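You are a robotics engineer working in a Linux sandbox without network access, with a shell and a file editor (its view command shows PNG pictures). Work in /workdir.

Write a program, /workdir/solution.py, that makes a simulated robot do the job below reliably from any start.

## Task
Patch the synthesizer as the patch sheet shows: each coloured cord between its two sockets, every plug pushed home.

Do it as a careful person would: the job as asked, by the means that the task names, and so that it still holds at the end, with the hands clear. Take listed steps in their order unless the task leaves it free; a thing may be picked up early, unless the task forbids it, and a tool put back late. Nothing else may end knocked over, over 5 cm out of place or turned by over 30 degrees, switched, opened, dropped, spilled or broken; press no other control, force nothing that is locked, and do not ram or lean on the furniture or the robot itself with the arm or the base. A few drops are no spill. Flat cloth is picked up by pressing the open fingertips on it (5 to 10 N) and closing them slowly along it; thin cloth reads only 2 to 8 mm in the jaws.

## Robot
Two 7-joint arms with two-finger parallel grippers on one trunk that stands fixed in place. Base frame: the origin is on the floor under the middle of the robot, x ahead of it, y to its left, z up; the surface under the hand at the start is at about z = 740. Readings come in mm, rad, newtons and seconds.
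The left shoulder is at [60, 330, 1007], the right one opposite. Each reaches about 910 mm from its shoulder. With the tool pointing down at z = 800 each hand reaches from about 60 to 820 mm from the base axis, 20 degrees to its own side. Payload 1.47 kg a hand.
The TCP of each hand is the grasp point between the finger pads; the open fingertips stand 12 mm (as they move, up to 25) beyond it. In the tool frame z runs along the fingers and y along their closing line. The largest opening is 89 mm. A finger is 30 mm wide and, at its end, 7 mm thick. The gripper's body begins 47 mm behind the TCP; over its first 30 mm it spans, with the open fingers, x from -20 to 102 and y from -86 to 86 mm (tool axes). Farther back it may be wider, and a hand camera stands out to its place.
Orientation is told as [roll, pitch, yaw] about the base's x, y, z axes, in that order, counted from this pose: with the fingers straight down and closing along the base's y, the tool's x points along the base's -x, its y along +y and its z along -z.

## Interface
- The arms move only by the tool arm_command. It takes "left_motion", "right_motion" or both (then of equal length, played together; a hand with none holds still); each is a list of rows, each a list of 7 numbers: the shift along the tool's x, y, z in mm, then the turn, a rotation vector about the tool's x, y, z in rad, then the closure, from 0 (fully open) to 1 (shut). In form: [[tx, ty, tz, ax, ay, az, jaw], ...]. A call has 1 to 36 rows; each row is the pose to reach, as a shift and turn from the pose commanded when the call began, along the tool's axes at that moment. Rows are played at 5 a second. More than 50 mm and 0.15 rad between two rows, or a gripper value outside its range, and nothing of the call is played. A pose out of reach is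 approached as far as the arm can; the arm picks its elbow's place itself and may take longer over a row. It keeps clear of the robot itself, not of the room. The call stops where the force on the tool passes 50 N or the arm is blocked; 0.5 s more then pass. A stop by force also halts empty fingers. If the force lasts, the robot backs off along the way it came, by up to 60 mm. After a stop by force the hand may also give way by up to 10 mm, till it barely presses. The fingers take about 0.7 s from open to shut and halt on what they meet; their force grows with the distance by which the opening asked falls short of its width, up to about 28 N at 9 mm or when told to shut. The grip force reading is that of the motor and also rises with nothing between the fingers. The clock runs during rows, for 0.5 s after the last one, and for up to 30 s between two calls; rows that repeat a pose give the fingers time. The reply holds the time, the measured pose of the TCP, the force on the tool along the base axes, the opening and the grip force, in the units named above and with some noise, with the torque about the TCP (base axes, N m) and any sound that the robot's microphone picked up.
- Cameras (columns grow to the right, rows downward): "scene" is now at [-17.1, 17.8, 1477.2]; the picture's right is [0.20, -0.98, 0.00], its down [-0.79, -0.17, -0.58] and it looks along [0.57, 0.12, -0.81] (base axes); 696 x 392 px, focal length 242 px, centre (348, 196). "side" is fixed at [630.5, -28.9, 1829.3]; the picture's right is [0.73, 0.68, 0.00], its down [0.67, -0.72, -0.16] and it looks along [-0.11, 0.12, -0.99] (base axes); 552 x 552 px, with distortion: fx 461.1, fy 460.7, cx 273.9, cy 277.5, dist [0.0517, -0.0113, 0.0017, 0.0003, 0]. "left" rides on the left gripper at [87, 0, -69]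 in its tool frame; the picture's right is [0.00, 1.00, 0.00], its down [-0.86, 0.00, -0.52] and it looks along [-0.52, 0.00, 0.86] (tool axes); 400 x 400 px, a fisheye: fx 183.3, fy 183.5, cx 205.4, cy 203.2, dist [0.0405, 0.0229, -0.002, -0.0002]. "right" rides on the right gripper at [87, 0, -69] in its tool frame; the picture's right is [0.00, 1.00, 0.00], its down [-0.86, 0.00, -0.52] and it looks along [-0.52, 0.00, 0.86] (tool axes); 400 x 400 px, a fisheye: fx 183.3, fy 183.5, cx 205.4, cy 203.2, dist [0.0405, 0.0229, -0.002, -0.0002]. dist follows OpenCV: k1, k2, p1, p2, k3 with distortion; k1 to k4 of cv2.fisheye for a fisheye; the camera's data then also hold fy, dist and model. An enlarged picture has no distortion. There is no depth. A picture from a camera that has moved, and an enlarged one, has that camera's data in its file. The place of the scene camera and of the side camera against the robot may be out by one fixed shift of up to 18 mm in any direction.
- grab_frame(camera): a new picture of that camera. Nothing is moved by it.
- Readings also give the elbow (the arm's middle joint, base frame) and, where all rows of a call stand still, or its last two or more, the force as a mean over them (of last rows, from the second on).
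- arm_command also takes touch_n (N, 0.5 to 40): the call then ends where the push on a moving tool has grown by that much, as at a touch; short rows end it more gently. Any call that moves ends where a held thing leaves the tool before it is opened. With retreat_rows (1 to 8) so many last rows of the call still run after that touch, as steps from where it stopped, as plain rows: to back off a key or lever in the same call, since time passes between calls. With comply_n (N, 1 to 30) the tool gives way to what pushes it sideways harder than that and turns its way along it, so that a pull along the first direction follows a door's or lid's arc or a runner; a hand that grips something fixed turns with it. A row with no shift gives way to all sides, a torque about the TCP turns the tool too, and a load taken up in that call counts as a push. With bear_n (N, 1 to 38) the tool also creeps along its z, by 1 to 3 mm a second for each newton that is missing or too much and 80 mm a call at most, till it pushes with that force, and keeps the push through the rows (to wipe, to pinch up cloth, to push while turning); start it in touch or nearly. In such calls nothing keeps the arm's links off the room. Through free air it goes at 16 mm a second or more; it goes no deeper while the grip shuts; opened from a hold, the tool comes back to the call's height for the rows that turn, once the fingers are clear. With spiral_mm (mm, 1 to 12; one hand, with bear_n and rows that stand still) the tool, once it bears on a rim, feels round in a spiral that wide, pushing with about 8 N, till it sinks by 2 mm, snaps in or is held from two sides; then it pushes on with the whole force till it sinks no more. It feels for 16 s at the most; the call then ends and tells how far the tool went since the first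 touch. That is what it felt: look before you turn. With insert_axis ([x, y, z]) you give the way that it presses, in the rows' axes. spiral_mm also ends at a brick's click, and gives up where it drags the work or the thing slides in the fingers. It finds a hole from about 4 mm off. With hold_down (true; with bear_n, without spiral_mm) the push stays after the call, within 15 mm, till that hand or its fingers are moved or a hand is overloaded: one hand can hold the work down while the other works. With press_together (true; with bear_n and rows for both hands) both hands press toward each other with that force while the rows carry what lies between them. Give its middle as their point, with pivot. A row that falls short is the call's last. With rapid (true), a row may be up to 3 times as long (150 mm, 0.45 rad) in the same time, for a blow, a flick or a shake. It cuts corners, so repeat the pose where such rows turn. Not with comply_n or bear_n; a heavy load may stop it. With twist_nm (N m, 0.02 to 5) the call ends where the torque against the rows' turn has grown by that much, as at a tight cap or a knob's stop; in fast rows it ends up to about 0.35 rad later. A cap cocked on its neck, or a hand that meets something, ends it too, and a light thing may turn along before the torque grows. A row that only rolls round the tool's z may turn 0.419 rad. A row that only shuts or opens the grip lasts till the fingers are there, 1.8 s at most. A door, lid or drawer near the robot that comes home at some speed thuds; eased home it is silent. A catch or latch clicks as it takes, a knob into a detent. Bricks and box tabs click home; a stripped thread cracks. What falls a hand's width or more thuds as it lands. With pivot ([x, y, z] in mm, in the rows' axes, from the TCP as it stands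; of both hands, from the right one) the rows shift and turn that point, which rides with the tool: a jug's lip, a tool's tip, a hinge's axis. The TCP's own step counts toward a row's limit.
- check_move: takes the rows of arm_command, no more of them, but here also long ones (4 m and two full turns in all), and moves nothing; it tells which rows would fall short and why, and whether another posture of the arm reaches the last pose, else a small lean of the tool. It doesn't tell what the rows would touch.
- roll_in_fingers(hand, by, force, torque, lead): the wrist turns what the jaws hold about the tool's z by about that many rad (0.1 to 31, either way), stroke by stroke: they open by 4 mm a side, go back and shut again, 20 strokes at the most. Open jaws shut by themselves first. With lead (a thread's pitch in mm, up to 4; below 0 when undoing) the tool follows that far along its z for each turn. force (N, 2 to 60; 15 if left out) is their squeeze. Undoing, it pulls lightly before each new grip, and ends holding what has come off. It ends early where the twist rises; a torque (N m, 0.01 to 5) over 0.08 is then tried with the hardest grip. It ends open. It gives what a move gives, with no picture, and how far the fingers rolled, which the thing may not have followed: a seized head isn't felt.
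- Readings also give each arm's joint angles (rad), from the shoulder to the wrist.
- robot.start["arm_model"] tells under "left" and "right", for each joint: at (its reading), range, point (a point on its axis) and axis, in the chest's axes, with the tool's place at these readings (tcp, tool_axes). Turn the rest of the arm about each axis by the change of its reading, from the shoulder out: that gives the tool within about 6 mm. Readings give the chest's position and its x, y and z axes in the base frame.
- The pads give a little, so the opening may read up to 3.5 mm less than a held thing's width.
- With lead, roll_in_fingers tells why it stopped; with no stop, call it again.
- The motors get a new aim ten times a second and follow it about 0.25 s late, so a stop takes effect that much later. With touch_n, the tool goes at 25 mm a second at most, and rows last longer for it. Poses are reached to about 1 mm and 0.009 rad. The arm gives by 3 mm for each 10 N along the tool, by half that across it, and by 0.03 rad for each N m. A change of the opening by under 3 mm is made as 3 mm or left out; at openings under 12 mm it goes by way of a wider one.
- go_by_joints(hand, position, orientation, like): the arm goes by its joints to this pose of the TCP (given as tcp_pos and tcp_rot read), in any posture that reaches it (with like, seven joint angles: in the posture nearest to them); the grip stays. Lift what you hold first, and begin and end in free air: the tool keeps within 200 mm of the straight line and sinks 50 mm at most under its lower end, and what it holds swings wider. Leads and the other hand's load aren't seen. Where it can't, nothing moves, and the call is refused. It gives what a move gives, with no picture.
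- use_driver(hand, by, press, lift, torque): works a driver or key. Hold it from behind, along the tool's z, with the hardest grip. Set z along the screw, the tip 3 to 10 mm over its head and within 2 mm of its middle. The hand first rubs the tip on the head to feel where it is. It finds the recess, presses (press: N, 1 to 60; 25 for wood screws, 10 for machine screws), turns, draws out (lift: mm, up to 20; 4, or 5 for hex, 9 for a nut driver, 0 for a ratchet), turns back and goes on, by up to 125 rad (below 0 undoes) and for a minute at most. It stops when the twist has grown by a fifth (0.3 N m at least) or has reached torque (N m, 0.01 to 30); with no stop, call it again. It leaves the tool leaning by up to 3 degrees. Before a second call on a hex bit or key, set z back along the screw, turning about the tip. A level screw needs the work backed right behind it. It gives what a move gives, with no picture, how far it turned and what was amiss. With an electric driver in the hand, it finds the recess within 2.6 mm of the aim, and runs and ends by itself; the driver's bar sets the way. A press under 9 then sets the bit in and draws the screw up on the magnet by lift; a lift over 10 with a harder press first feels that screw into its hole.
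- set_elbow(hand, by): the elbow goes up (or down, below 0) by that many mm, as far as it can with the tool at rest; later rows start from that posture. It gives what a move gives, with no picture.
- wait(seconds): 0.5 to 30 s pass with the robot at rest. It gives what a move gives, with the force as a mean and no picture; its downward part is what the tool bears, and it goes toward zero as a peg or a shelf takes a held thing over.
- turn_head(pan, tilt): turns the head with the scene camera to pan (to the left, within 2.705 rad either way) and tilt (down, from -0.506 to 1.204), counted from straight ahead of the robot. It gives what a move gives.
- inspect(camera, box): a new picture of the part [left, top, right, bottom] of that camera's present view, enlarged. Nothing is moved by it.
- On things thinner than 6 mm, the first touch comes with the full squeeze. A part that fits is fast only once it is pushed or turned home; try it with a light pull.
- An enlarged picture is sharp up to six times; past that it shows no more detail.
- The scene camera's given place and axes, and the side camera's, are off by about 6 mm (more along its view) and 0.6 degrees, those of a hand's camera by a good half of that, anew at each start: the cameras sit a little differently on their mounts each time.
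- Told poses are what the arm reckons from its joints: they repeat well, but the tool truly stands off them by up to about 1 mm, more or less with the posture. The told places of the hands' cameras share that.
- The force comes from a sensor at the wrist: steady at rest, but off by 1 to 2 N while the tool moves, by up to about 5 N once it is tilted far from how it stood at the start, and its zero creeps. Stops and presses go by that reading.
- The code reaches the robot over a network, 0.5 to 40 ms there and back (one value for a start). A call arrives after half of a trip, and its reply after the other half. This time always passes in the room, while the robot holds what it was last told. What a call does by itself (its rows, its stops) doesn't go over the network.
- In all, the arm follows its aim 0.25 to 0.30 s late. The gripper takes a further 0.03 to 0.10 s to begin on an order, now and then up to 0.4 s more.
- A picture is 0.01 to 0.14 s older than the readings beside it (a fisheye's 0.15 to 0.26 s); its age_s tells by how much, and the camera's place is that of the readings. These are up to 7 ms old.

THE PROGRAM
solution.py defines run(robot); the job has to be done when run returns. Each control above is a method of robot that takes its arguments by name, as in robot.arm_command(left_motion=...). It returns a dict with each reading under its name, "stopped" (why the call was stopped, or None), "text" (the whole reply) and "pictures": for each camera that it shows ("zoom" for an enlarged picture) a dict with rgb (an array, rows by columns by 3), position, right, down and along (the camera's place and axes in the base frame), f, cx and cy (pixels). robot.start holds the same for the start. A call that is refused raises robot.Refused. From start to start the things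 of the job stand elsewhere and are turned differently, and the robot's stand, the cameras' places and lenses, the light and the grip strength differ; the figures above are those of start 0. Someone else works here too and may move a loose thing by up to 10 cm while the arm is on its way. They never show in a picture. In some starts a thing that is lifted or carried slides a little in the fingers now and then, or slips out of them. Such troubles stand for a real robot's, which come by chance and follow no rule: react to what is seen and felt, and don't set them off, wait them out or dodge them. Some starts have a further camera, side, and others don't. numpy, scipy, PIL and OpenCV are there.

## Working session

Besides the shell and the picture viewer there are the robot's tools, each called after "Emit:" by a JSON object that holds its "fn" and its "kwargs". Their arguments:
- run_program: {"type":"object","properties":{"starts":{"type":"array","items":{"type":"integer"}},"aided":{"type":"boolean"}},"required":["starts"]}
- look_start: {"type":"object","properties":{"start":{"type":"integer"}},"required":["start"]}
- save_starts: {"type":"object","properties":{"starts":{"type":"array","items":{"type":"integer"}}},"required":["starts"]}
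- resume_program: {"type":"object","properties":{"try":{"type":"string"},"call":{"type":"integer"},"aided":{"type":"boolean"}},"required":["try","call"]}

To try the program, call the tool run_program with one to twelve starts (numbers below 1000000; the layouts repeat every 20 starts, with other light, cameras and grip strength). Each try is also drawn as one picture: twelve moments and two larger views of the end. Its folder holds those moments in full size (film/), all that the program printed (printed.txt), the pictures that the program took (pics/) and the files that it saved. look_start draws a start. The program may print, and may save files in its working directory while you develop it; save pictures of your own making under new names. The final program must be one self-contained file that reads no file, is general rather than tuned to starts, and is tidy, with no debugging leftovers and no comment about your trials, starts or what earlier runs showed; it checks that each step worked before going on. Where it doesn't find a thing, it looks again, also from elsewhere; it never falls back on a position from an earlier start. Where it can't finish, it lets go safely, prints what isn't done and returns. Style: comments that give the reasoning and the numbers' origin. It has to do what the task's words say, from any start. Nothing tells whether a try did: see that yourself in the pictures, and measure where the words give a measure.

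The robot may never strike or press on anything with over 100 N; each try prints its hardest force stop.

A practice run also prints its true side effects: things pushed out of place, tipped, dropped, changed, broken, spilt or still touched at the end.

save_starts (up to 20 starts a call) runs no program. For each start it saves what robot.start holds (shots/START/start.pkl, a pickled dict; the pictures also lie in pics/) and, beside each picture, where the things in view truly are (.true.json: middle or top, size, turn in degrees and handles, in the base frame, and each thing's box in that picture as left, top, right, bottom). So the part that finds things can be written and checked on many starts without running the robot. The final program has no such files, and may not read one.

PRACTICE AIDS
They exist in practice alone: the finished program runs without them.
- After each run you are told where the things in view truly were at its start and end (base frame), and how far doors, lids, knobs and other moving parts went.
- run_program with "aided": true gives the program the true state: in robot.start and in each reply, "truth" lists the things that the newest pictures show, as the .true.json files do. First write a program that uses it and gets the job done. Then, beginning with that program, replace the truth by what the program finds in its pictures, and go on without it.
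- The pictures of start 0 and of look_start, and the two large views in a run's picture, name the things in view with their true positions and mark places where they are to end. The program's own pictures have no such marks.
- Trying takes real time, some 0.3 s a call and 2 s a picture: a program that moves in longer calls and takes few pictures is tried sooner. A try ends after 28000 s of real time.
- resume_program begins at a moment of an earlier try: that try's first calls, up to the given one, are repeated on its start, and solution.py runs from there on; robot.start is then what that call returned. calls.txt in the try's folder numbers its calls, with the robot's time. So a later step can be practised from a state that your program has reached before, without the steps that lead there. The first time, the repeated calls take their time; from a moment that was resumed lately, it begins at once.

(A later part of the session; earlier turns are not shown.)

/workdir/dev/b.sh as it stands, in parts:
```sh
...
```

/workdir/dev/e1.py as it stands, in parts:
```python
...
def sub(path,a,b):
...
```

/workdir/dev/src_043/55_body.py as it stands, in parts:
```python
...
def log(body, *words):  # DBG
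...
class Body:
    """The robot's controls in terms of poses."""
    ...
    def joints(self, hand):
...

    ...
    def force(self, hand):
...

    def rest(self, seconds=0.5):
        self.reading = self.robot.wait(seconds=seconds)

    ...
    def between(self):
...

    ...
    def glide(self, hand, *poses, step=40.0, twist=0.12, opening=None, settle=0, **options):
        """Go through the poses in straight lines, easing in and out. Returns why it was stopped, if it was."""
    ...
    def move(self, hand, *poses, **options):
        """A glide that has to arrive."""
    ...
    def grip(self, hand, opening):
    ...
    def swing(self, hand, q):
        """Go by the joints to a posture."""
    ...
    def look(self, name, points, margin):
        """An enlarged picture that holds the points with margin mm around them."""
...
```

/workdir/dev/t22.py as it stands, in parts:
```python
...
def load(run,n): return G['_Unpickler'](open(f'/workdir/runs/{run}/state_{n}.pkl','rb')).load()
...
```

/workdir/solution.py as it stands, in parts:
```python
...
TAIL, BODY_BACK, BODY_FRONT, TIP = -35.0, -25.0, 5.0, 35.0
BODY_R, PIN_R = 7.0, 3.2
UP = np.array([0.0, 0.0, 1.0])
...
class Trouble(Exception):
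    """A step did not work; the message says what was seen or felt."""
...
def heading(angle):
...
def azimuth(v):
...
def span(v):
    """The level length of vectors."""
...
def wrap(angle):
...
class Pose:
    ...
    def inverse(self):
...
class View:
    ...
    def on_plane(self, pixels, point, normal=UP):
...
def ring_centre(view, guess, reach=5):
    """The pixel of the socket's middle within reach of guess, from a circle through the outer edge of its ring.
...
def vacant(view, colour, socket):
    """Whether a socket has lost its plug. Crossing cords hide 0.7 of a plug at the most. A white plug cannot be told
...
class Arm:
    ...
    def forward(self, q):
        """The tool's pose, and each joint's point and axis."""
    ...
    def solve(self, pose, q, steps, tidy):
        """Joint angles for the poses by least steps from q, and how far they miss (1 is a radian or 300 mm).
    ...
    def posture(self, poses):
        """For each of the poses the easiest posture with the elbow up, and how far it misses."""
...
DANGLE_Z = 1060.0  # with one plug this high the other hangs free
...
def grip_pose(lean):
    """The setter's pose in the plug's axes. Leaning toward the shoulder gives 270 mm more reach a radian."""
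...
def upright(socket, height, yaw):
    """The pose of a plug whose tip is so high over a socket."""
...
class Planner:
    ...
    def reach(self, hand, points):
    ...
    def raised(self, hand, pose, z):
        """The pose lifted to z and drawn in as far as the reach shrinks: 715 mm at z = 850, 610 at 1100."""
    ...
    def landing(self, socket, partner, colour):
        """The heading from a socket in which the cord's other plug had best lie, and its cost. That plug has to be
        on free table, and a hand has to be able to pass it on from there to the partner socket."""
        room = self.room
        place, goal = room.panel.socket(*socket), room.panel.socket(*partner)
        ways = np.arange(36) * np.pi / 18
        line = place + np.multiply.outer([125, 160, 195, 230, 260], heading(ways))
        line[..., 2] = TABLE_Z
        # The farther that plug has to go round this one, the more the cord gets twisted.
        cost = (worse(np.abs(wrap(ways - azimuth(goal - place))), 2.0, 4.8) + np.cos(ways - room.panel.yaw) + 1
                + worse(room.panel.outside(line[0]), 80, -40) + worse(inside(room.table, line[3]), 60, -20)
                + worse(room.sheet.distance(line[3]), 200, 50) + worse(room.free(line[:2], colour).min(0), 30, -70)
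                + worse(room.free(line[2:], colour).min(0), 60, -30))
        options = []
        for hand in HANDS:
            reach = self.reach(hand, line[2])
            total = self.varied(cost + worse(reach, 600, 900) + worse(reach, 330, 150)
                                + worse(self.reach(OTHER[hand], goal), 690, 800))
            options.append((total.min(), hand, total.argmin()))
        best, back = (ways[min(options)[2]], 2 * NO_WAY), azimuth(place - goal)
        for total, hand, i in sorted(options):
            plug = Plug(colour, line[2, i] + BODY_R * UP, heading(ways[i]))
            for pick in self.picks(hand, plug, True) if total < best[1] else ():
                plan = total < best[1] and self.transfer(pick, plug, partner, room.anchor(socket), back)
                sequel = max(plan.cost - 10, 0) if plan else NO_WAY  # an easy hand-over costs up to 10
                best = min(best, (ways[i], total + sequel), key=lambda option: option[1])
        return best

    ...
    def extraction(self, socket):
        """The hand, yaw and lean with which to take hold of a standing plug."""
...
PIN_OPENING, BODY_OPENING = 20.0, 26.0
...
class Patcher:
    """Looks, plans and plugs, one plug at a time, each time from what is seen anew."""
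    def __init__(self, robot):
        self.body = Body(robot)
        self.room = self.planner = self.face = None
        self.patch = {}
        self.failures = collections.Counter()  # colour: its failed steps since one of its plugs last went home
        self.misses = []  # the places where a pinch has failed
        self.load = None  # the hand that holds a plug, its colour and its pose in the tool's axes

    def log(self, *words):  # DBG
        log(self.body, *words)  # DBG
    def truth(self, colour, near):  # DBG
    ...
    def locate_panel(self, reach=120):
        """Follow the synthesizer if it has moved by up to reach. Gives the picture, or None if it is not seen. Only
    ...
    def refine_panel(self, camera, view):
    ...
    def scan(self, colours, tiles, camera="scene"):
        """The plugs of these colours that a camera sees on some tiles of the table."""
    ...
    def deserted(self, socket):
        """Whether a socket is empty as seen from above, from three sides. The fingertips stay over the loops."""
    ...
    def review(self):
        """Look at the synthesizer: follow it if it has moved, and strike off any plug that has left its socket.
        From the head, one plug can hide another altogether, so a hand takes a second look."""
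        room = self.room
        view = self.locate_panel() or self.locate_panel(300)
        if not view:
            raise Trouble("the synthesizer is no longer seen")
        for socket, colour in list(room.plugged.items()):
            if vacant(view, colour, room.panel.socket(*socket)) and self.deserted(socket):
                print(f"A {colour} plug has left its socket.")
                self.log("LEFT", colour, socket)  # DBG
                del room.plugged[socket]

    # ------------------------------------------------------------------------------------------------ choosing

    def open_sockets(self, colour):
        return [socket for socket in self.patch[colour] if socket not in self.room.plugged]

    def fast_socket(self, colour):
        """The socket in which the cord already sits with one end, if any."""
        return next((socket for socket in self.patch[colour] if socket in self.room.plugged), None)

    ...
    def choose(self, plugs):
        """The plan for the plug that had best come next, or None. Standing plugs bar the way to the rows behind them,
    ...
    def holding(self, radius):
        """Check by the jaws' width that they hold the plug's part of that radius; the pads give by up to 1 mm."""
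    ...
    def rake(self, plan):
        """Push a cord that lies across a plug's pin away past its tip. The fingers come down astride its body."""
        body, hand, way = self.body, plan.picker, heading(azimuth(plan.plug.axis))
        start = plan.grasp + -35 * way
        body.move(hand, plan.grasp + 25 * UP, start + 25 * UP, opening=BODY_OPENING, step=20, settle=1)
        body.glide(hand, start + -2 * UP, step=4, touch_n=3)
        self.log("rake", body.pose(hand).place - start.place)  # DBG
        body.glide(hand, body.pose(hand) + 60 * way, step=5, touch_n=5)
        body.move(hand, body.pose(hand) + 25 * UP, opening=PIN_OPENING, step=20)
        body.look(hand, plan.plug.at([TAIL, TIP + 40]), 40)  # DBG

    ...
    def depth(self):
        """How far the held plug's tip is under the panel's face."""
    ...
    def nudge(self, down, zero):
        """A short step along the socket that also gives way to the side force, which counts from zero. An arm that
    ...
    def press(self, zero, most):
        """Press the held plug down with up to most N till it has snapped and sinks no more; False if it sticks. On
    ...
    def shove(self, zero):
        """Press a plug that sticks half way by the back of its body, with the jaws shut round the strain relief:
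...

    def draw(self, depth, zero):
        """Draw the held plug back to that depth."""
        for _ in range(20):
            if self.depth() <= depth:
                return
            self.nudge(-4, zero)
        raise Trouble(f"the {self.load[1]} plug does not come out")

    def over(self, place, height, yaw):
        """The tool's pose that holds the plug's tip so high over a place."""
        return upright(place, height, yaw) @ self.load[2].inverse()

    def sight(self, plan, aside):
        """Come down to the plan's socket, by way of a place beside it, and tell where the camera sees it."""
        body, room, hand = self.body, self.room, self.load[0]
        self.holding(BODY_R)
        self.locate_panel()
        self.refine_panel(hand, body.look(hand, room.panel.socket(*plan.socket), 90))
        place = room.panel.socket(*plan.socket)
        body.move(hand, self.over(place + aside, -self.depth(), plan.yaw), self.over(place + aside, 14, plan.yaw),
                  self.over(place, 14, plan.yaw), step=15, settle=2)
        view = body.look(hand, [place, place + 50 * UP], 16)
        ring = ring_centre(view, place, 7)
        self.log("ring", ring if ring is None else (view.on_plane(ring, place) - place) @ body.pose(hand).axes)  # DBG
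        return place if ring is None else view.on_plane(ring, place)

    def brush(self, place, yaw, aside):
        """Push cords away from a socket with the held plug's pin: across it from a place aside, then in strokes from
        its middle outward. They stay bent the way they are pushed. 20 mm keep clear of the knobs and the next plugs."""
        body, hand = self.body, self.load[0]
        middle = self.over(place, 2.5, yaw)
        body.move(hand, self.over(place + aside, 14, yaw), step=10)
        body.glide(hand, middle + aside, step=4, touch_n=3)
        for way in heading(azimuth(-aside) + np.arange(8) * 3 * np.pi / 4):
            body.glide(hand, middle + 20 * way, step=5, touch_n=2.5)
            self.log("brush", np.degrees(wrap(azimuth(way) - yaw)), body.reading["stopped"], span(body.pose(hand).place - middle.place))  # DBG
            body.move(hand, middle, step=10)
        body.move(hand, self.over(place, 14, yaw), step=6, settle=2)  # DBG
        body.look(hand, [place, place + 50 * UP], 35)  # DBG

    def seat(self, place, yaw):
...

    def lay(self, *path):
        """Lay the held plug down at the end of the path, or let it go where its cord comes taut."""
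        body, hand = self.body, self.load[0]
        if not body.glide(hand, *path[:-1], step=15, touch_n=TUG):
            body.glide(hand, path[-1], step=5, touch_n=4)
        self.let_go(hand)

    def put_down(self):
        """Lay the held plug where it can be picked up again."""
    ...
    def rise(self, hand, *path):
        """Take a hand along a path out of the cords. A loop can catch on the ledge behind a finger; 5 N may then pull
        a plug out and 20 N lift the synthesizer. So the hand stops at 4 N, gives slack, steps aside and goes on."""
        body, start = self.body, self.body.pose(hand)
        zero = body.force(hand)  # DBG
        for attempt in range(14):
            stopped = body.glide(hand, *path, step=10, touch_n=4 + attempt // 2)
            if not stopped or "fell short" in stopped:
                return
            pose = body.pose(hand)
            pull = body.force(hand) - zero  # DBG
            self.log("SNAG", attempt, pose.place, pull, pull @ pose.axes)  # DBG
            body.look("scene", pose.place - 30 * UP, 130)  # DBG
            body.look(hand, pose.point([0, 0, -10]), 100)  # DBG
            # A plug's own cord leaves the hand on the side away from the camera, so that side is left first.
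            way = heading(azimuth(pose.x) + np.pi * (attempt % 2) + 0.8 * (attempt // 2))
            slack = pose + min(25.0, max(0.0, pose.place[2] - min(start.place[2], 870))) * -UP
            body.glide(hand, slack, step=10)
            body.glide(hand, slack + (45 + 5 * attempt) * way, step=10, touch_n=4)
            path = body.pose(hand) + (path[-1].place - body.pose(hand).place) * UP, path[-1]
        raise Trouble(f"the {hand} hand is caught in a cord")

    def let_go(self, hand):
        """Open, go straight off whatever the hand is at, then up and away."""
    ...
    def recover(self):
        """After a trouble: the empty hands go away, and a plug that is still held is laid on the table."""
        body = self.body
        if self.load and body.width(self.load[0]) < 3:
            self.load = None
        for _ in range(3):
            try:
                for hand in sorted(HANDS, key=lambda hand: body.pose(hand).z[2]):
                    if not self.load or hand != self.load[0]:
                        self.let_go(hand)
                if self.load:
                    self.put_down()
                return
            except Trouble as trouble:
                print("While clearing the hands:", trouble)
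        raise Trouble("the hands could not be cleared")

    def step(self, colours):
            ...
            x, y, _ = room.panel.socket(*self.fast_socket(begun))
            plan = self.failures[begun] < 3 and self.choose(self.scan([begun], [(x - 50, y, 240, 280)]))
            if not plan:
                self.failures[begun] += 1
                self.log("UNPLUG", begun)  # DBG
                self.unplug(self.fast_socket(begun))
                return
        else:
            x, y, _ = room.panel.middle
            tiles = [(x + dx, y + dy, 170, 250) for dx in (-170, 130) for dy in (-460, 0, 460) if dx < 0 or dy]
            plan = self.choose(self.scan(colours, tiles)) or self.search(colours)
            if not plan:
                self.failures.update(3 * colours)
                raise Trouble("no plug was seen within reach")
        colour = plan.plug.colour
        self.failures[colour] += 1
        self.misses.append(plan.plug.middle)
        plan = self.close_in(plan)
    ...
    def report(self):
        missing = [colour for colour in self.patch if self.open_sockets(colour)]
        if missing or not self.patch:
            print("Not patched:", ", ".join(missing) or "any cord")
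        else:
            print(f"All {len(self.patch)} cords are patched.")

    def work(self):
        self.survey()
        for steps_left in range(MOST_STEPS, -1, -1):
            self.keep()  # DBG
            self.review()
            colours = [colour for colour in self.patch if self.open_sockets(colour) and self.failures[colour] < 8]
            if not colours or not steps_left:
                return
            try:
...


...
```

```bash
cd /workdir; python3 - <<'E'
exec(open('/workdir/dev/e1.py').read())
B='/workdir/src/55_body.py'
sub(B,'''    def rest(self, seconds=0.5):
''','''    def unstretched(self, hand, pose):
        """A pose near the present one, drawn in as far as keeps the elbow 0.25 rad from straight. An elbow that gets
        there may flip over, and the arm then jams on its way back."""
        arm = self.arms[hand]
        poses = pose + np.outer(np.arange(0, 60, 2), heading(azimuth(arm.shoulder - pose.place)))
        q, miss = arm.solve(poses, np.tile(self.joints(hand), (30, 1)), 10, 0)
        if np.argmax((q[:, 3] > 0.65) & (miss < 0.003)): log(self, "drawn in", 2 * np.argmax((q[:, 3] > 0.65) & (miss < 0.003)))  # DBG
        return poses[np.argmax((q[:, 3] > 0.65) & (miss < 0.003))]

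    def rest(self, seconds=0.5):
''')
sub(T,'''        self.load = None  # the hand that holds a plug, its colour and its pose in the tool's axes
''','''        self.load = None  # the hand that holds a plug, its colour and its pose in the tool's axes
        self.loose = {}  # socket: the colour of a plug that may stand there without being home
''')
between(T,'''        for socket, colour in list(room.plugged.items()):
            if vacant''','''    # ------------------------------------------------------------------------------------------------ choosing''',
'''        room.plugged.update(self.loose)
        for socket, colour in list(room.plugged.items()):
            if vacant(view, colour, room.panel.socket(*socket)) and self.deserted(socket):
                print(f"The {colour} plug is not in its socket.")
                self.log("LEFT", colour, socket)  # DBG
                self.loose.pop(socket, None)
                del room.plugged[socket]

''')
sub(T,'''    def fast_socket(self, colour):
''','''    def unfinished(self):
        return [colour for colour in self.patch if self.open_sockets(colour) or colour in self.loose.values()]

    def fast_socket(self, colour):
''')
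sub(T,'''        body.glide(hand, body.pose(hand) + 60 * way, step=5, touch_n=5)
''','''        body.glide(hand, body.unstretched(hand, body.pose(hand) + 60 * way), step=5, touch_n=5)
''')
between(T,'''    def draw(self, depth, zero):''','''    def lay(self, *path):''','''    def draw(self, depth, zero):
        """Draw the held plug back to that depth. One that does not come is not to be carried anywhere."""
        for _ in range(20):
            if self.depth() <= depth:
                return
            self.nudge(-4, zero)
        colour, self.load = self.load[1], None
        raise Trouble(f"the {colour} plug does not come out")

    def over(self, place, height, yaw):
        """The tool's pose that holds the plug's tip so high over a place."""
        return upright(place, height, yaw) @ self.load[2].inverse()

    def about(self, place, height, yaw):
        """The same where a few mm do not matter, and where the plan has not made sure of the arm's reach."""
        return self.body.unstretched(self.load[0], self.over(place, height, yaw))

    def sight(self, plan, aside):
        """Come down to the plan's socket, by way of a place beside it, and tell where the camera sees it."""
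        body, room, hand = self.body, self.room, self.load[0]
        self.holding(BODY_R)
        self.locate_panel()
        self.refine_panel(hand, body.look(hand, room.panel.socket(*plan.socket), 90))
        place = room.panel.socket(*plan.socket)
        body.move(hand, self.about(place + aside, -self.depth(), plan.yaw), self.about(place + aside, 14, plan.yaw),
                  self.over(place, 14, plan.yaw), step=15, settle=2)
        view = body.look(hand, [place, place + 50 * UP], 16)
        ring = ring_centre(view, place, 7)
        self.log("ring", ring if ring is None else (view.on_plane(ring, place) - place) @ body.pose(hand).axes)  # DBG
        return place if ring is None else view.on_plane(ring, place)

    def brush(self, place, yaw, aside):
        """Push cords away from a socket with the held plug's pin: across it from a place aside, then in strokes from
        its middle outward. They stay bent the way they are pushed. 20 mm keep clear of the knobs and the next plugs."""
        body, hand = self.body, self.load[0]
        middle = self.over(place, 2.5, yaw)
        body.move(hand, self.about(place + aside, 14, yaw), step=10)
        body.glide(hand, self.about(place + aside, 2.5, yaw), step=4, touch_n=3)
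        for way in heading(azimuth(-aside) + np.arange(8) * 3 * np.pi / 4):
            body.glide(hand, self.about(place + 20 * way, 2.5, yaw), step=5, touch_n=2.5)
            self.log("brush", np.degrees(wrap(azimuth(way) - yaw)), body.reading["stopped"], span(body.pose(hand).place - middle.place))  # DBG
            body.move(hand, middle, step=10)
        body.move(hand, self.over(place, 14, yaw), step=6, settle=2)  # DBG
        body.look(hand, [place, place + 50 * UP], 35)  # DBG

    def seat(self, socket, place, yaw):
        """Feel the held plug into the socket, which is seen at place, push it home and let go. If that fails it is
        drawn out again. Whatever breaks this off may leave it standing there."""
        body, (hand, colour, _) = self.body, self.load
        self.loose[socket], clear = colour, 7
        # The jaws centre the plug along y, so most of the error that is left lies along x.
        for x, y in ((0, 0), (-3.5, 0), (3.5, 0), (0, 3), (0, -3), (-7, 0), (7, 0)):
            aim = place + x * heading(yaw) + y * heading(yaw + np.pi / 2)
            body.move(hand, self.over(aim, clear, yaw), step=6, settle=2)
            if not x and not y: self.log("aligned", body.force(hand), self.truth(self.load[1], (body.pose(hand) @ self.load[2]).place))  # DBG
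            zero = body.force(hand)
            body.glide(hand, self.over(aim, -10, yaw), step=2, touch_n=3)
            self.log("feel", x, y, body.reading["stopped"], self.depth(), body.force(hand))  # DBG
            if self.press(zero, 22) or (self.depth() > 12 and self.shove(zero)):
                self.log("in", self.depth(), body.force(hand), self.truth(self.load[1], place + 5 * UP))  # DBG
                self.room.plugged[socket] = self.loose.pop(socket)
                self.let_go(hand)
                return True
            stuck = self.depth()
            # A tip that stops short of 12 mm may in truth stand on the panel, the plug having slid in the jaws.
            clear = 3 - (stuck if stuck <= 12 else 0)
            self.draw(-clear, zero)
            if stuck > 12:
                break
        self.holding(BODY_R)
        del self.loose[socket]
        return False

    def insert(self, plan):
        """Carry the plug to its socket and push it home. What keeps a plug out is a cord that gets under its
        shoulder. That is brushed away; should it have been hooked on the way, or lie on the wrong side of the pin,
        the plug is also lifted clear and comes down again from one side after the other."""
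        body, room, (hand, colour, held) = self.body, self.room, self.load
        place = room.panel.socket(*plan.socket)
        vias = [via @ held.inverse() for via in plan.vias]
        if body.glide(hand, *vias, self.over(place, plan.height, plan.yaw), step=15, touch_n=7):
            body.look("scene", body.pose(hand).place, 150)  # DBG
            body.move(hand, self.over(place, 60, plan.yaw), step=15, touch_n=7)
        body.rest()
        self.log("hover", body.width(hand), body.force(hand), body.joints(hand))  # DBG
        for attempt, (x, y) in enumerate(((0, 0), (0, 0), (0, 0), (16, 0), (-16, 0), (0, 16), (0, -16))):
            if attempt > 1:
                # Lifted over 60 mm, a cord's first plug drags the other one toward the case; that is a last resort.
                height = plan.top if attempt > 3 else max(plan.height, 60)
                body.glide(hand, self.about(place, height, plan.yaw), step=10, touch_n=5)
                body.rest()
            aside = x * heading(plan.yaw) + y * heading(plan.yaw + np.pi / 2)
            if attempt != 1:
                place = self.sight(plan, aside)
            if attempt:
                self.brush(place, plan.yaw, aside)
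            if self.seat(plan.socket, place, plan.yaw):
                return
            self.log("AGAIN")  # DBG
        body.glide(hand, self.about(place, max(plan.height, 60), plan.yaw), *vias[::-1], step=15, touch_n=7)
        raise Trouble(f"the {colour} plug did not go home")

    def unplug(self, socket):
        """Take out a plug that is not home, or whose partner cannot be got at, and lay it on the table. Another cord
        may lie over it and stop the fingers, or get between the jaws; the next try then comes from another side."""
        body, room, planner, colour = self.body, self.room, self.planner, self.room.plugged[socket]
        self.log("UNPLUG", colour, socket, self.loose)  # DBG
        planner.whim = 3.0 * min(self.failures[colour], 3)
        self.failures[colour] += 1
        hand, yaw, lean = planner.extraction(socket)
        held = grip_pose(lean).inverse()

        def over(height):
            return upright(room.panel.socket(*socket), height, yaw) @ held.inverse()

        body.swing(hand, body.arms[hand].posture(planner.raised(hand, over(120), 990.0))[0])
        body.move(hand, over(60), opening=40, settle=2)
        self.refine_panel(hand, body.look(hand, room.panel.socket(*socket), 90))
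        body.move(hand, over(25), step=15)
        body.grip(hand, BODY_OPENING)
        # A plug that is not home stands 4 to 15 mm higher.
        body.move(hand, over(BODY_FRONT - TIP + 6 * (socket in self.loose)), step=5, settle=2, touch_n=10)
        zero = body.force(hand)
        width = body.grip(hand, 0)
        self.log("regrip", width, body.force(hand))  # DBG
        if width < 2 * BODY_R - 1.5:
            if self.loose.pop(socket, None):  # then it was only its cord that showed there
                del room.plugged[socket]
            raise Trouble(f"the fingers found no {colour} plug standing")
        self.load, self.loose[socket] = (hand, colour, held), room.plugged.pop(socket)
        self.draw(-9, zero)
        self.holding(BODY_R)
        del self.loose[socket]
        path = [over(60)] if self.fast_socket(colour) else [over(60), planner.raised(hand, over(60), DANGLE_Z)]
        if body.glide(hand, *path, step=10, touch_n=6):
            body.move(hand, over(60), step=15)
            self.seat(socket, room.panel.socket(*socket), yaw)
            raise Trouble(f"the {colour} plug is held back by a cord")
        self.put_down()

''')
sub(T,'''            body.glide(hand, slack + (45 + 5 * attempt) * way, step=10, touch_n=4)
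''','''            body.glide(hand, body.unstretched(hand, slack + (45 + 5 * attempt) * way), step=10, touch_n=4)
''')
sub(T,'''        if self.load and body.width(self.load[0]) < 3:
''','''        if self.load and not 3 < body.width(self.load[0]) < PIN_OPENING - 1:
''')
between(T,'''        room = self.room
        begun = next(''','''        else:
            x, y, _ = room.panel.middle''','''        room = self.room
        loose = next((socket for socket, colour in self.loose.items() if colour in colours), None)
        if loose:
            self.unplug(loose)
            return
        begun = next((colour for colour in colours if self.fast_socket(colour)), None)
        if begun:
            x, y, _ = room.panel.socket(*self.fast_socket(begun))
            plan = self.failures[begun] < 3 and self.choose(self.scan([begun], [(x - 50, y, 240, 280)]))
            if not plan:
                self.unplug(self.fast_socket(begun))
                return
''')
sub(T,'''        missing = [colour for colour in self.patch if self.open_sockets(colour)]
        if missing or not self.patch:
            print("Not patched:", ", ".join(missing) or "any cord")
''','''        if self.unfinished() or not self.patch:
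            print("Not patched:", ", ".join(self.unfinished()) or "any cord")
''')
sub(T,'''            colours = [colour for colour in self.patch if self.open_sockets(colour) and self.failures[colour] < 8]
''','''            colours = [colour for colour in self.unfinished() if self.failures[colour] < 8]
''')
E
grep -n "regrip" runs/*/log.txt | grep "14.5\|13.9" | head; dev/b.sh d; python3 -m py_compile solution.py; cat > dev/t40.py <<'E'
import sys; sys.path.insert(0,'/workdir/dev')
from t22 import *
import t22
p=load('043_start69',690); b=p.body; arm=b.arms['left']
for q in ([0.75,1.03,-0.17,0.92,0.2,0.88,-0.12],[0.74,1.04,-0.21,0.7,0.22,1.1,-0.11]):
    q=np.array(q); b.reading={'left_joint angles':q,'t':0}
    pose=arm.forward(q)[0]; print(pose.place)
    for a in range(0,360,45):
        g=pose+20*heading(np.radians(a)); t=time.time(); r=b.unstretched('left',g)
        print(a,np.round(r.place-pose.place,1),np.round(arm.solve(r,q,10,0)[0][3],2),'%.3f'%(time.time()-t))
E
python3 dev/t40.py
```

```text
runs/024_start15/log.txt:443: 907.6 regrip 13.9 [0.9 0.7 4.1]
runs/024_start15/log.txt:576:1213.9 regrip 13.7 [ 1.2 -1.8  1.3]
runs/024_start16/log.txt:788:1509.5 regrip 13.9 [ 1.2 -1.9  2.1]
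runs/030_start26/log.txt:1255:2959.4 regrip 13.9 [-0.1 -0.1  0.3]
runs/030_start26/log.txt:1332:3277.4 regrip 14.5 [-0.9  1.9  3.7]
runs/030_start26/log.txt:1417:3369.1 regrip 14.5 [-0.3 -0.3  2.3]
runs/030_start26/log.txt:1459:3426.9 regrip 14.5 [-0.5 -0.8  0.1]
[ 667.99679299 -151.03730518  851.49533276]
0 [20.  0.  0.] 0.67 0.006
45 [14.1 14.1  0. ] 0.89 0.005
90 [ 0. 20.  0.] 1.05 0.006
135 [-14.1  14.1   0. ] 1.12 0.005
180 [-20.   0.   0.] 1.08 0.006
225 [-14.1 -14.1   0. ] 0.94 0.005
270 [  0. -20.   0.] 0.74 0.005
315 [ 11.  -11.7   0. ] 0.67 0.005
[ 671.90375451 -150.35650303  921.61704056]
0 [8.9 8.5 0. ] 0.66 0.005
45 [12.5 15.3  0. ] 0.68 0.005
90 [ 0. 20.  0.] 0.89 0.005
135 [-14.1  14.1   0. ] 0.98 0.006
180 [-20.   0.   0.] 0.93 0.005
225 [-14.1 -14.1   0. ] 0.74 0.005
270 [ -9.3 -12.4   0. ] 0.69 0.005
315 [ 0. -3.  0.] 0.66 0.006
```

```bash
cd /workdir; python3 - <<'E'
exec(open('/workdir/dev/e1.py').read())
B='/workdir/src/55_body.py'
between(B,'''    def unstretched(self, hand, pose):''','''    def rest(self, seconds=0.5):''','''    def unstretched(self, hand, pose):
        """A pose near the present one, drawn in as far as keeps the elbow 0.32 rad, or 8 mm of reach, from straight.
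        Nearer to that it may flip over, and the arm then jams on its way back."""
        arm, now = self.arms[hand], self.joints(hand)
        poses = pose + np.outer(np.arange(0, 60, 2), heading(azimuth(arm.shoulder - pose.place)))
        q, miss = arm.solve(arm.forward(now)[0] @ self.pose(hand).inverse() @ poses, np.tile(now, (30, 1)), 10, 0)
        if np.argmax((q[:, 3] > 0.72) & (miss < 0.003)): log(self, "drawn in", 2 * np.argmax((q[:, 3] > 0.72) & (miss < 0.003)))  # DBG
        return poses[np.argmax((q[:, 3] > 0.72) & (miss < 0.003))]

''')
E
dev/b.sh d; python3 -m py_compile solution.py
tail -5 runs/043_start69/calls.txt; grep -n "" runs/043_start69/calls.txt | sed -n '688,694p' | cut -c1-160; ls runs/043_start69/*.pkl | tr '\n' ' '
```

```text
1210 2240.2 s arm_command
1211 2242.3 s go_by_joints
1212 2242.3 s inspect
1213 2242.3 s inspect
1214 2242.9 s inspect
688:688 1446.8 s arm_command
689:689 1449.0 s go_by_joints
690:690 1449.0 s inspect
691:691 1449.8 s inspect
692:692 1454.8 s go_by_joints
693:693 1457.4 s arm_command
694:694 1457.4 s inspect
runs/043_start69/state_1017.pkl runs/043_start69/state_1059.pkl runs/043_start69/state_1101.pkl runs/043_start69/state_1171.pkl runs/043_start69/state_1213.pkl runs/043_start69/state_123.pkl runs/043_start69/state_176.pkl runs/043_start69/state_217.pkl runs/043_start69/state_22.pkl runs/043_start69/state_266.pkl runs/043_start69/state_310.pkl runs/043_start69/state_358.pkl runs/043_start69/state_401.pkl runs/043_start69/state_449.pkl runs/043_start69/state_477.pkl runs/043_start69/state_493.pkl runs/043_start69/state_537.pkl runs/043_start69/state_594.pkl runs/043_start69/state_636.pkl runs/043_start69/state_690.pkl runs/043_start69/state_78.pkl runs/043_start69/state_869.pkl runs/043_start69/state_912.pkl runs/043_start69/state_953.pkl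 
```

```bash
cd /workdir; dev/b.sh - <<'E'
MOST_STEPS = 7
_seat, _press = Patcher.seat, Patcher.press
TRIES = collections.Counter()
def seat(self, socket, place, yaw):
    TRIES[socket] += 1
    if TRIES[socket] == 1:      # test: leave the plug half in
        self.half = True
    elif TRIES[socket] < 7 and len(TRIES) == 2:   # test: go through the brush attempts
        self.body.move(self.load[0], self.over(place, 7, yaw), step=6, settle=2)
        self.log("joints", self.body.joints(self.load[0]))
        return False
    return _seat(self, socket, place, yaw)
def press(self, zero, most):
    if getattr(self, "half", False):
        self.half = False
        for _ in range(8):
            if self.depth() < 17: self.nudge(3, zero)
        self.load = None
        raise Trouble("test: left half in")
    return _press(self, zero, most)
Patcher.seat, Patcher.press = seat, press
E
```

```text
(no output)
```

Emit:
{"fn": "run_program", "kwargs": {"starts": [69,67]}}

```text
start 69: the program ran to its end; ended at 539 s after 252 calls; force stops 0; side effects: none; picture: runs/044_start69/film.png
truly, at the start (base frame, mm): white patch cord middle [751.0, -315.0, 743.0]; white patch plug middle [656.0, -271.0, 747.0], turned -104.0 degrees; white patch plug middle [647.0, -310.0, 747.0], turned -104.0 degrees; red patch cord middle [662.0, 195.0, 743.0]; red patch plug middle [562.0, 227.0, 747.0], turned -96.0 degrees; red patch plug middle [557.0, 187.0, 747.0], turned -96.0 degrees; yellow patch cord middle [809.0, -527.0, 743.0]; yellow patch plug middle [710.0, -493.0, 747.0], turned -99.0 degrees; yellow patch plug middle [704.0, -532.0, 747.0], turned -99.0 degrees; blue patch cord middle [798.0, 130.0, 743.0]; blue patch plug middle [695.0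, 148.0, 747.0], turned -89.0 degrees; blue patch plug middle [695.0, 108.0, 747.0], turned -89.0 degrees; green patch cord middle [689.0, 350.0, 743.0]; green patch plug middle [612.0, 420.0, 747.0], turned -121.0 degrees; green patch plug middle [591.0, 385.0, 747.0], turned -121.0 degrees; orange patch cord middle [642.0, -349.0, 743.0]
truly, at the end (base frame, mm): white patch cord middle [470.0, 53.0, 762.0]; white patch plug middle [496.0, 36.0, 747.0], turned -139.0 degrees; white patch plug middle [421.0, 15.0, 747.0], turned 68.0 degrees; red patch cord middle [662.0, 195.0, 743.0]; red patch plug middle [562.0, 227.0, 747.0], turned -96.0 degrees; red patch plug middle [557.0, 187.0, 747.0], turned -96.0 degrees; yellow patch cord middle [809.0, -527.0, 743.0]; yellow patch plug middle [710.0, -493.0, 747.0], turned -99.0 degrees; yellow patch plug middle [704.0, -532.0, 747.0], turned -99.0 degrees; blue patch cord middle [798.0, 130.0, 743.0]; blue patch plug middle [695.0, 148.0, 747.0], turned -89.0 degrees; blue patch plug middle [695.0, 108.0, 747.0], turned -89.0 degrees; green patch cord middle [689.0, 350.0, 743.0]; green patch plug middle [612.0, 420.0, 747.0], turned -121.0 degrees; green patch plug middle [591.0, 385.0, 747.0], turned -121.0 degrees; orange patch cord middle [642.0, -349.0, 743.0]
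Trying again: test: left half in
Trying again: test: left half in
Trying again: the white plug lies where no hand can take it
Not patched: white, red, orange, yellow, green, blue, purple

start 67: the program ran to its end; ended at 861 s after 464 calls; force stops 0; side effects: none; picture: runs/044_start67/film.png
truly, at the start (base frame, mm): white patch cord middle [631.0, -187.0, 743.0]; white patch plug middle [542.0, -132.0, 747.0], turned -111.0 degrees; white patch plug middle [528.0, -169.0, 747.0], turned -111.0 degrees; red patch cord middle [603.0, 357.0, 743.0]; red patch plug middle [502.0, 383.0, 747.0], turned -93.0 degrees; red patch plug middle [500.0, 343.0, 747.0], turned -93.0 degrees; yellow patch cord middle [676.0, -339.0, 743.0]; yellow patch plug middle [576.0, -312.0, 747.0], turned -95.0 degrees; yellow patch plug middle [572.0, -351.0, 747.0], turned -95.0 degrees; blue patch cord middle [765.0, 272.0, 743.0]; blue patch plug middle [662.0, 293.0, 747.0], turned -91.0 degrees; blue patch plug middle [662.0, 253.0, 747.0], turned -91.0 degrees; green patch cord middle [806.0, 493.0, 743.0]; green patch plug middle [703.0, 512.0, 747.0], turned -89.0 degrees; green patch plug middle [704.0, 472.0, 747.0], turned -89.0 degrees; orange patch cord middle [727.0, -258.0, 743.0]
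truly, at the end (base frame, mm): white patch cord middle [570.0, 150.0, 820.0]; white patch plug middle [579.0, 137.0, 795.0], turned -168.0 degrees; white patch plug middle [570.0, 182.0, 795.0], turned -24.0 degrees; red patch cord middle [605.0, 367.0, 743.0]; red patch plug middle [504.0, 391.0, 747.0], turned -97.0 degrees; red patch plug middle [505.0, 377.0, 747.0], turned -104.0 degrees; yellow patch cord middle [676.0, -339.0, 743.0]; yellow patch plug middle [576.0, -312.0, 747.0], turned -95.0 degrees; yellow patch plug middle [572.0, -351.0, 747.0], turned -95.0 degrees; blue patch cord middle [765.0, 272.0, 743.0]; blue patch plug middle [662.0, 293.0, 747.0], turned -91.0 degrees; blue patch plug middle [662.0, 253.0, 747.0], turned -91.0 degrees; green patch cord middle [806.0, 493.0, 743.0]; green patch plug middle [703.0, 512.0, 747.0], turned -89.0 degrees; green patch plug middle [704.0, 472.0, 747.0], turned -89.0 degrees; orange patch cord middle [521.0, -109.0, 798.0]
Trying again: test: left half in
Trying again: test: left half in
Trying again: test: left half in
Not patched: red, orange, yellow, green, blue, purple
```

```bash
cd /workdir; for s in 69 67; do echo "== $s"; grep -v "nudge\|brush\|track\|note" runs/044_start$s/log.txt | cut -c1-190 | sed -n '3,200p'; done
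```

```text
== 69
  27.4 ---- call 22
  27.4 scan w(647,-310,167|0.99) g(610,418,149|0.89) b(693,147,-178|0.87) g(589,384,150|0.86) r(556,187,173|0.84) r(560,226,174|0.82) y(711,-493,173|0.79) p(731,260,-155|0.78) p(717,288,-150
  27.4 PLAN white (0, 0) right c20.3 f1
  42.8 examine [ 646.72 -309.81  746.61] [-0.97  0.23 -0.03] 0.99 moved [-0.75  0.65 -0.39] None
  42.8 plan (0, 0) c19.2 [ 0. -0. -1.] [ 440.  -75. 1020.] -120.0 2.69 0.15 -40.0 30.0 tw 0.0
  49.6 down stopped in row 7  [ 0.09  0.1  -0.1 ] [-0.1 -0.1  0.4]
  50.8 pinch 6.4 [0.  0.3 0. ]
  77.8 offered 6.4 [-0.1  0.2 -0.5] [ 0.33  0.41 -0.34  1.78  1.03  1.97 -1.87]
  81.8 offer seen [-0.85  1.76  4.18] [ 0.01 -0.03  1.  ] 0.98 None
  85.0 grip 13.3 [ 2.7  0.7 -0.4] [-0.7  0.9 -0.4]
 109.8 hover 13.3 [0.1 0.1 0.1] [ 0.38  0.79  0.07  1.17 -0.01  1.04 -0.26]
 111.9 ring [1.03 1.22 0.15]
 113.3 aligned [0.  0.1 0.1] None
 115.7 feel 0 0 stopped in row 9  4.02 [0.1 0.2 0. ]
 121.4 TROUBLE test: left half in
 132.7 ---- call 65
 139.9 deserted white (0, 0) False
 139.9 UNPLUG white (0, 0) {(0, 0): 'white'}
 152.0 regrip 13.7 [ 0.4 -2.6 -0.1]
 211.9 ---- call 94
 211.9 scan w(470,107,110|1.00) w(426,28,-141|1.00) g(610,418,149|0.89) g(589,384,150|0.86) b(693,147,-178|0.86) r(556,187,173|0.83) r(560,226,174|0.81) y(711,-493,173|0.79) p(717,288,-150|0
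 211.9 PLAN white (0, 0) right c30.2 f1
 225.4 examine [427.05  29.26 746.9 ] [-0.79 -0.62 -0.03] 0.99 moved [ 0.78  1.46 -0.1 ] None
 225.4 plan (0, 0) c17.0 [ 0.  0. -1.] [ 440.   75. 1020.] -150.0 2.69 0.15 -20.0 30.0 tw 0.0
 231.0 down stopped in row 7  [-0.27 -0.38 -0.1 ] [-0.1  0.6  0.5]
 231.9 pinch 6.4 [0.  0.2 0.1]
 249.7 offered 6.4 [-0.4  0.6  0.1] [ 0.76  0.09 -0.37  2.23  1.54  1.24 -1.72]
 254.2 offer seen [-0.56  1.17  5.  ] [ 0.01 -0.03  1.  ] 0.93 None
 257.4 grip 13.7 [ 2.   0.4 -0.4] [-0.8  0.8  0. ]
 280.5 hover 13.7 [ 0.  -0.1 -0.1] [ 0.3   0.79  0.23  1.18 -0.21  1.03  0.19]
 282.6 ring [0.82 1.5  0.13]
 284.0 aligned [ 0.  -0.2  0.1] None
 286.4 feel 0 0 stopped in row 9  4.51 [-0.2  0.   0.1]
 307.5 in 33.81 [ 1.5 -0.9  4.4] None
 319.1 ---- call 148
 319.1 scan w(497,59,-166|0.94)
 319.1 PLAN white (0, 1) right c9.6 f1
 327.8 examine [497.69  60.46 746.59] [-0.97 -0.24 -0.03] 0.98 moved [ 0.97  0.96 -0.41] None
 327.8 plan (0, 1) c7.9 [ 0.  0. -1.] [529.44  32.25 900.  ] -145.62 2.69 0.15 -80.0 60.0 tw -9.0
 332.1 down stopped in row 7  [-0.33 -0.28  0.1 ] [0.4 0.8 0.8]
 333.1 pinch 6.0 [0.  0.3 0.3]
 340.0 offered 6.4 [-0.3  1.5  0.4] [-0.28  0.67  0.61  1.9   1.13  1.09 -1.81]
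 344.5 offer seen [-0.31  0.64  4.45] [ 0.02 -0.03  1.  ] 0.93 None
 347.7 grip 13.7 [ 2.1  0.8 -0.2] [-0.7  0.8 -0.1]
 361.9 hover 13.7 [0.3 0.4 0. ] [ 0.52  0.97 -0.15  0.77  0.26  1.33 -1.01]
 364.6 ring [ 0.46 -0.02  0.07]
 366.0 aligned [0.2 0.5 0.2] None
 368.5 feel 0 0 stopped in row 10 4.36 [0.4 0.4 0.8]
 374.3 TROUBLE test: left half in
 385.5 ---- call 184
 390.9 deserted white (0, 1) False
 390.9 UNPLUG white (0, 1) {(0, 1): 'white'}
 403.6 regrip 13.7 [-0.5  0.7  0.5]
 426.6 stop left 9 [535.3  26.8 871.9] [22.79 -4.08  5.73] [ 5.1  0.4 -0.4]  row 13 (left hand): the force on the tool changed by as much as was a
 431.7 stop left 4 [561.3  26.7 924.5] [ -5.18  -1.18 -65.5 ] [ 0.8  0.6 -0.3]   [0.38 1.1  0.22 0.49 0.08 2.03 0.59]
 434.4 ---- call 210
 434.4 scan w(565,83,-55|0.52)
 434.4 PLAN white (0, 1) right c48.5 f1
 440.9 examine [537.33 126.69 742.67] [-0.56  0.81 -0.15] 0.75 moved [-27.74  43.7   -4.33] None
 440.9 PLAN white (0, 1) right c18.3 f1
 451.1 examine [551.29 107.3  748.82] [ 0.59 -0.8   0.11] 0.99 moved [ 13.96 -19.39   6.15] None
 451.1 TROUBLE the white plug lies where no hand can take it
 464.6 ---- call 225
 464.6 UNPLUG white (0, 0) {}
 478.0 regrip 13.7 [0.4 1.6 4.6]
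 484.9 stop left None [656.8  48.7 853. ] [ 4.08  0.02 14.4 ] [-2.7  3.4 -0.4]   [ 0.43  0.78  0.02  1.24 -0.02  1.13  0.8 ]
 538.4 ---- call 250
== 67
  26.8 ---- call 22
  26.8 scan w(527,-169,159|0.99) r(503,383,177|0.91) y(573,-312,175|0.90) y(570,-351,174|0.90) r(501,343,177|0.89) b(663,292,179|0.87) o(623,-237,179|0.85) o(622,-278,180|0.84) p(637,389,177
  26.8 PLAN white (0, 0) right c21.3 f1
  41.7 examine [ 527.35 -169.27  747.26] [-0.93  0.36 -0.08] 0.97 moved [ 0.58 -0.09  0.26] None
  41.7 plan (0, 0) c18.8 [-0.19  0.07 -0.98] [ 320.  -75. 1020.] 180.0 3.59 -0.15 -40.0 30.0 tw 0.0
  50.2 down stopped in row 7  [ 0.43  0.27 -0.28] [-0.1 -0.2  0.5]
  51.4 pinch 6.3 [0.1 0.3 0.1]
  72.3 offered 6.3 [ 1.2 -1.   0.5] [ 0.91  0.18 -0.94  2.41  1.2   2.   -2.09]
  76.9 offer seen [ 0.4   0.83 -1.13] [-0.04 -0.08  1.  ] 0.95 None
  80.1 grip 13.7 [-0.5  1.  -1.2] [ 1.  -1.6  0.2]
 117.8 hover 13.7 [ 0.   0.2 -0.4] [ 0.24  0.4   0.07  1.74 -0.09  1.15 -0.34]
 120.0 ring [-0.13 -0.22  0.02]
 121.4 aligned [-0.2  0.2 -0.3] None
 124.0 feel 0 0 stopped in row 10 7.29 [ 1.   0.1 -0.6]
 129.8 TROUBLE test: left half in
 139.9 ---- call 65
 146.3 deserted white (0, 0) False
 146.3 UNPLUG white (0, 0) {(0, 0): 'white'}
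 156.2 regrip 13.7 [-0.3  0.2 -0.4]
 214.4 ---- call 93
 214.4 scan w(337,151,111|1.00) w(326,-126,-173|0.93) r(503,383,177|0.92) y(570,-351,174|0.90) y(573,-312,175|0.89) r(501,343,177|0.89) o(622,-278,180|0.87) o(623,-237,179|0.87) b(663,292,17
 214.4 PLAN white (0, 0) right c29.6 f1
 228.5 examine [ 326.5  -127.04  747.86] [-0.99 -0.13 -0.04] 0.98 moved [ 0.4  -1.1   0.86] None
 228.5 plan (0, 0) c16.8 [ 0.  0. -1.] [ 380. -220. 1020.] -120.0 2.69 0.0 0.0 30.0 tw 0.0
 235.4 down stopped in row 7  [-0.53  0.7  -0.4 ] [0.  0.  0.5]
 236.6 pinch 6.3 [ 0.1  0.1 -0.1]
 257.1 offered 6.3 [ 0.6 -0.8 -0.2] [ 1.7  -1.12 -1.59  2.03  0.08  1.66 -1.26]
 262.5 offer seen [-0.65  1.34  0.68] [ 0.02 -0.05  1.  ] 0.8 None
 270.1 grip 13.7 [-1.3  1.  -1.6] [ 1.5 -0.7 -0.1]
 302.1 hover 13.7 [ 0.1  0.5 -1.4] [ 0.33  0.29 -0.05  1.92  0.02  0.94  0.28]
 304.3 ring [-0.1 -0.2 -0. ]
 305.7 aligned [ 0.2  0.2 -1.2] None
 308.2 feel 0 0 None 9.25 [-0.1  0.3 -0.5]
 330.1 shove 7.6 17.09 24.2 [-1.1 -3.8 -0.7]
 336.2 stop left None [564.7 180.6 851.1] [ 0.59 -0.24 -1.9 ] [ 0.3 -0.9 -0.8]  row 3 (left hand): the held thing left the tool; the commanded pose i
 348.3 stop left None [564.7 182.  845. ] [-0.34 -0.22 -6.7 ] [ 0.   0.  -0.4]  row 4 (left hand): the held thing left the tool; the commanded pose i
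 348.3 in 29.97 [ 0.   0.  -0.4] None
 358.0 ---- call 162
 358.0 scan w(394,66,-138|0.86)
 358.0 PLAN white (0, 1) right c6.7 f1
 364.7 examine [393.    64.52 747.72] [-0.71 -0.68 -0.16] 0.98 moved [-0.67 -1.51  0.72] None
 364.7 plan (0, 1) c10.6 [-0.07 -0.07 -1.  ] [410.67 123.77 900.  ] -160.0 3.59 -0.15 -140.0 120.0 tw -11.07
 369.1 down stopped in row 7  [ 0.27  0.5  -0.27] [-0.2 -0.3 -0.1]
 370.0 pinch 6.3 [ 0.  -0.2 -0.2]
 377.2 offered 6.3 [ 1.2 -0.8 -0.1] [ 0.12  1.02  0.45  1.44  0.98  1.65 -1.81]
 382.9 offer seen [ 0.44  0.92 -1.61] [-0.03 -0.06  1.  ] 0.98 None
 386.1 grip 13.7 [ 0.4  1.2 -1.6] [ 1.2 -1.  -0.1]
 401.1 hover 13.7 [ 0.2  0.7 -1.3] [ 0.44  0.22 -0.03  1.77 -0.15  1.09 -1.97]
 404.8 ring [-0.8  -0.26  0.12]
 406.2 aligned [ 0.2  0.9 -1.4] None
 408.2 feel 0 0 stopped in row 8  1.78 [ 0.5  0.3 -0.8]
 416.4 TROUBLE test: left half in
 427.2 ---- call 200
 427.2 UNPLUG white (0, 1) {(0, 1): 'white'}
 439.2 regrip 13.7 [0.5 0.3 0.6]
 482.1 ---- call 225
 482.1 scan w(506,312,45|0.98)
 482.1 PLAN white (0, 1) left c30.5 f-1
 488.7 examine [504.34 310.48 747.91] [0.71 0.71 0.04] 0.97 moved [-2.04 -1.43  0.91] None
 488.7 PLAN white (0, 1) left c18.8 f1
 497.4 examine [505.07 311.27 747.71] [0.71 0.71 0.01] 1.0 moved [ 0.73  0.79 -0.2 ] None
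 497.4 PLAN white (0, 1) left c22.8 f-1
 506.1 examine [504.45 310.14 748.72] [0.71 0.7  0.07] 0.98 moved [-0.62 -1.13  1.01] None
 506.1 plan (0, 1) c11.0 [ 0.07  0.07 -1.  ] [540.87 349.44 860.  ] 65.62 -0.45 0.0 -160.0 60.0 tw -178.92
 510.3 down stopped in row 5  [-0.19 -1.14 11.43] [ 0.8  0.3 -0.7]
 512.8 down stopped in row 5  [-0.31 -0.39 10.73] [ 0.5  0.7 -1. ]
 515.3 down stopped in row 5  [-0.87 -1.99 11.73] [ 0.5  0.8 -0.9]
 519.2 rake [ 0.16 -0.4  -0.17]
 526.7 down stopped in row 7  [ 0.41 -0.34 -0.27] [ 0.5  1.1 -0.6]
 527.9 pinch 6.3 [ 0.7  0.7 -1. ]
 534.6 offered 6.3 [-0.3  0.6 -1. ] [-0.45  0.35 -0.09  2.41  1.71  1.25 -0.16]
 538.9 offer seen [-1.32  2.73 -1.31] [-0.03  0.07  1.  ] 0.98 None
 542.1 grip 13.7 [-0.5 -0.7 -0.1] [ 0.4  0.5 -1.5]
 563.3 hover 13.7 [ 0.2 -0.6 -0.7] [ 0.65  0.99  0.23  0.71 -0.2   1.46 -2.69]
 563.3 drawn in 2
 566.2 ring [-0.52  0.28 -0.  ]
 567.6 joints [ 0.62  1.    0.24  0.85 -0.21  1.32 -2.68]
 567.6 AGAIN
 575.8 drawn in 6
 581.1 drawn in 6
 588.7 drawn in 12
 593.2 joints [ 0.63  0.99  0.22  0.86 -0.19  1.31 -2.69]
 593.2 AGAIN
 593.2 drawn in 2
 597.0 drawn in 2
 599.9 ring [-0.51  0.53  0.  ]
 608.0 drawn in 6
 613.7 drawn in 6
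 621.9 drawn in 12
 626.5 joints [ 0.62  1.    0.26  0.84 -0.22  1.33 -2.68]
 626.5 AGAIN
 626.5 drawn in 4
 633.2 ring [-0.58 -0.03 -0.01]
 635.8 drawn in 10
 644.6 drawn in 10
 661.8 joints [ 0.62  1.    0.24  0.85 -0.22  1.32 -2.68]
 661.8 AGAIN
 661.8 drawn in 4
 665.7 drawn in 18
 665.7 drawn in 8
 668.8 ring [-0.39  0.59  0.  ]
 668.8 drawn in 8
 669.6 drawn in 6
 683.1 drawn in 10
 691.0 drawn in 10
 696.5 joints [ 0.62  0.98  0.23  0.88 -0.2   1.3  -2.68]
 696.5 AGAIN
 696.5 drawn in 4
 703.5 ring [-0.07  0.41 -0.  ]
 711.8 drawn in 10
 720.2 drawn in 10
 730.5 aligned [ 0.1 -0.2 -0.7] None
 732.4 feel 0 0 stopped in row 6  0.81 [ 0.3 -0.4 -0.4]
 750.3 in 28.3 [2.3 2.2 4.2] None
 763.1 ---- call 421
 763.1 scan o(624,-237,179|0.89) b(663,292,180|0.88) o(623,-278,179|0.88) y(570,-352,176|0.85) y(573,-312,177|0.85) g(706,472,-179|0.81) p(639,428,178|0.81) g(705,511,-178|0.80) p(638,389,17
 763.1 PLAN orange (1, 5) right c32.7 f1
 774.8 examine [ 624.58 -237.45  749.73] [-1.    0.02  0.04] 1.0 moved [ 1.05 -0.06  2.73] None
 774.8 plan (1, 5) c6.0 [ 0.1 -0.  -1. ] [ 380.  -75. 1020.] -120.0 2.69 0.0 20.0 30.0 tw 0.0
 780.4 down stopped in row 7  [-0.11  0.19 -0.37] [0.6 0.2 0.6]
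 781.6 pinch 6.3 [0.4 0.4 0.1]
 807.3 offered 6.3 [ 1.  -0.7  0. ] [ 0.73  0.32 -0.78  2.1   1.15  2.04 -2.01]
 811.2 offer seen [-1.37  2.83 -2.36] [-0.01  0.02  1.  ] 0.98 None
 814.2 grip 13.7 [ 0.3  0.7 -1.3] [ 1.3 -0.8  0.4]
 838.7 hover 13.2 [-0.3  0.5 -1.1] [ 0.59  0.66  0.06  1.35 -0.03  1.14  1.  ]
 840.8 ring [-0.37  0.26 -0.  ]
 842.2 aligned [ 0.4  0.4 -1.2] None
 844.8 feel 0 0 None 9.0 [1.  0.9 0.4]
 849.5 TROUBLE test: left half in
 860.7 ---- call 462
```

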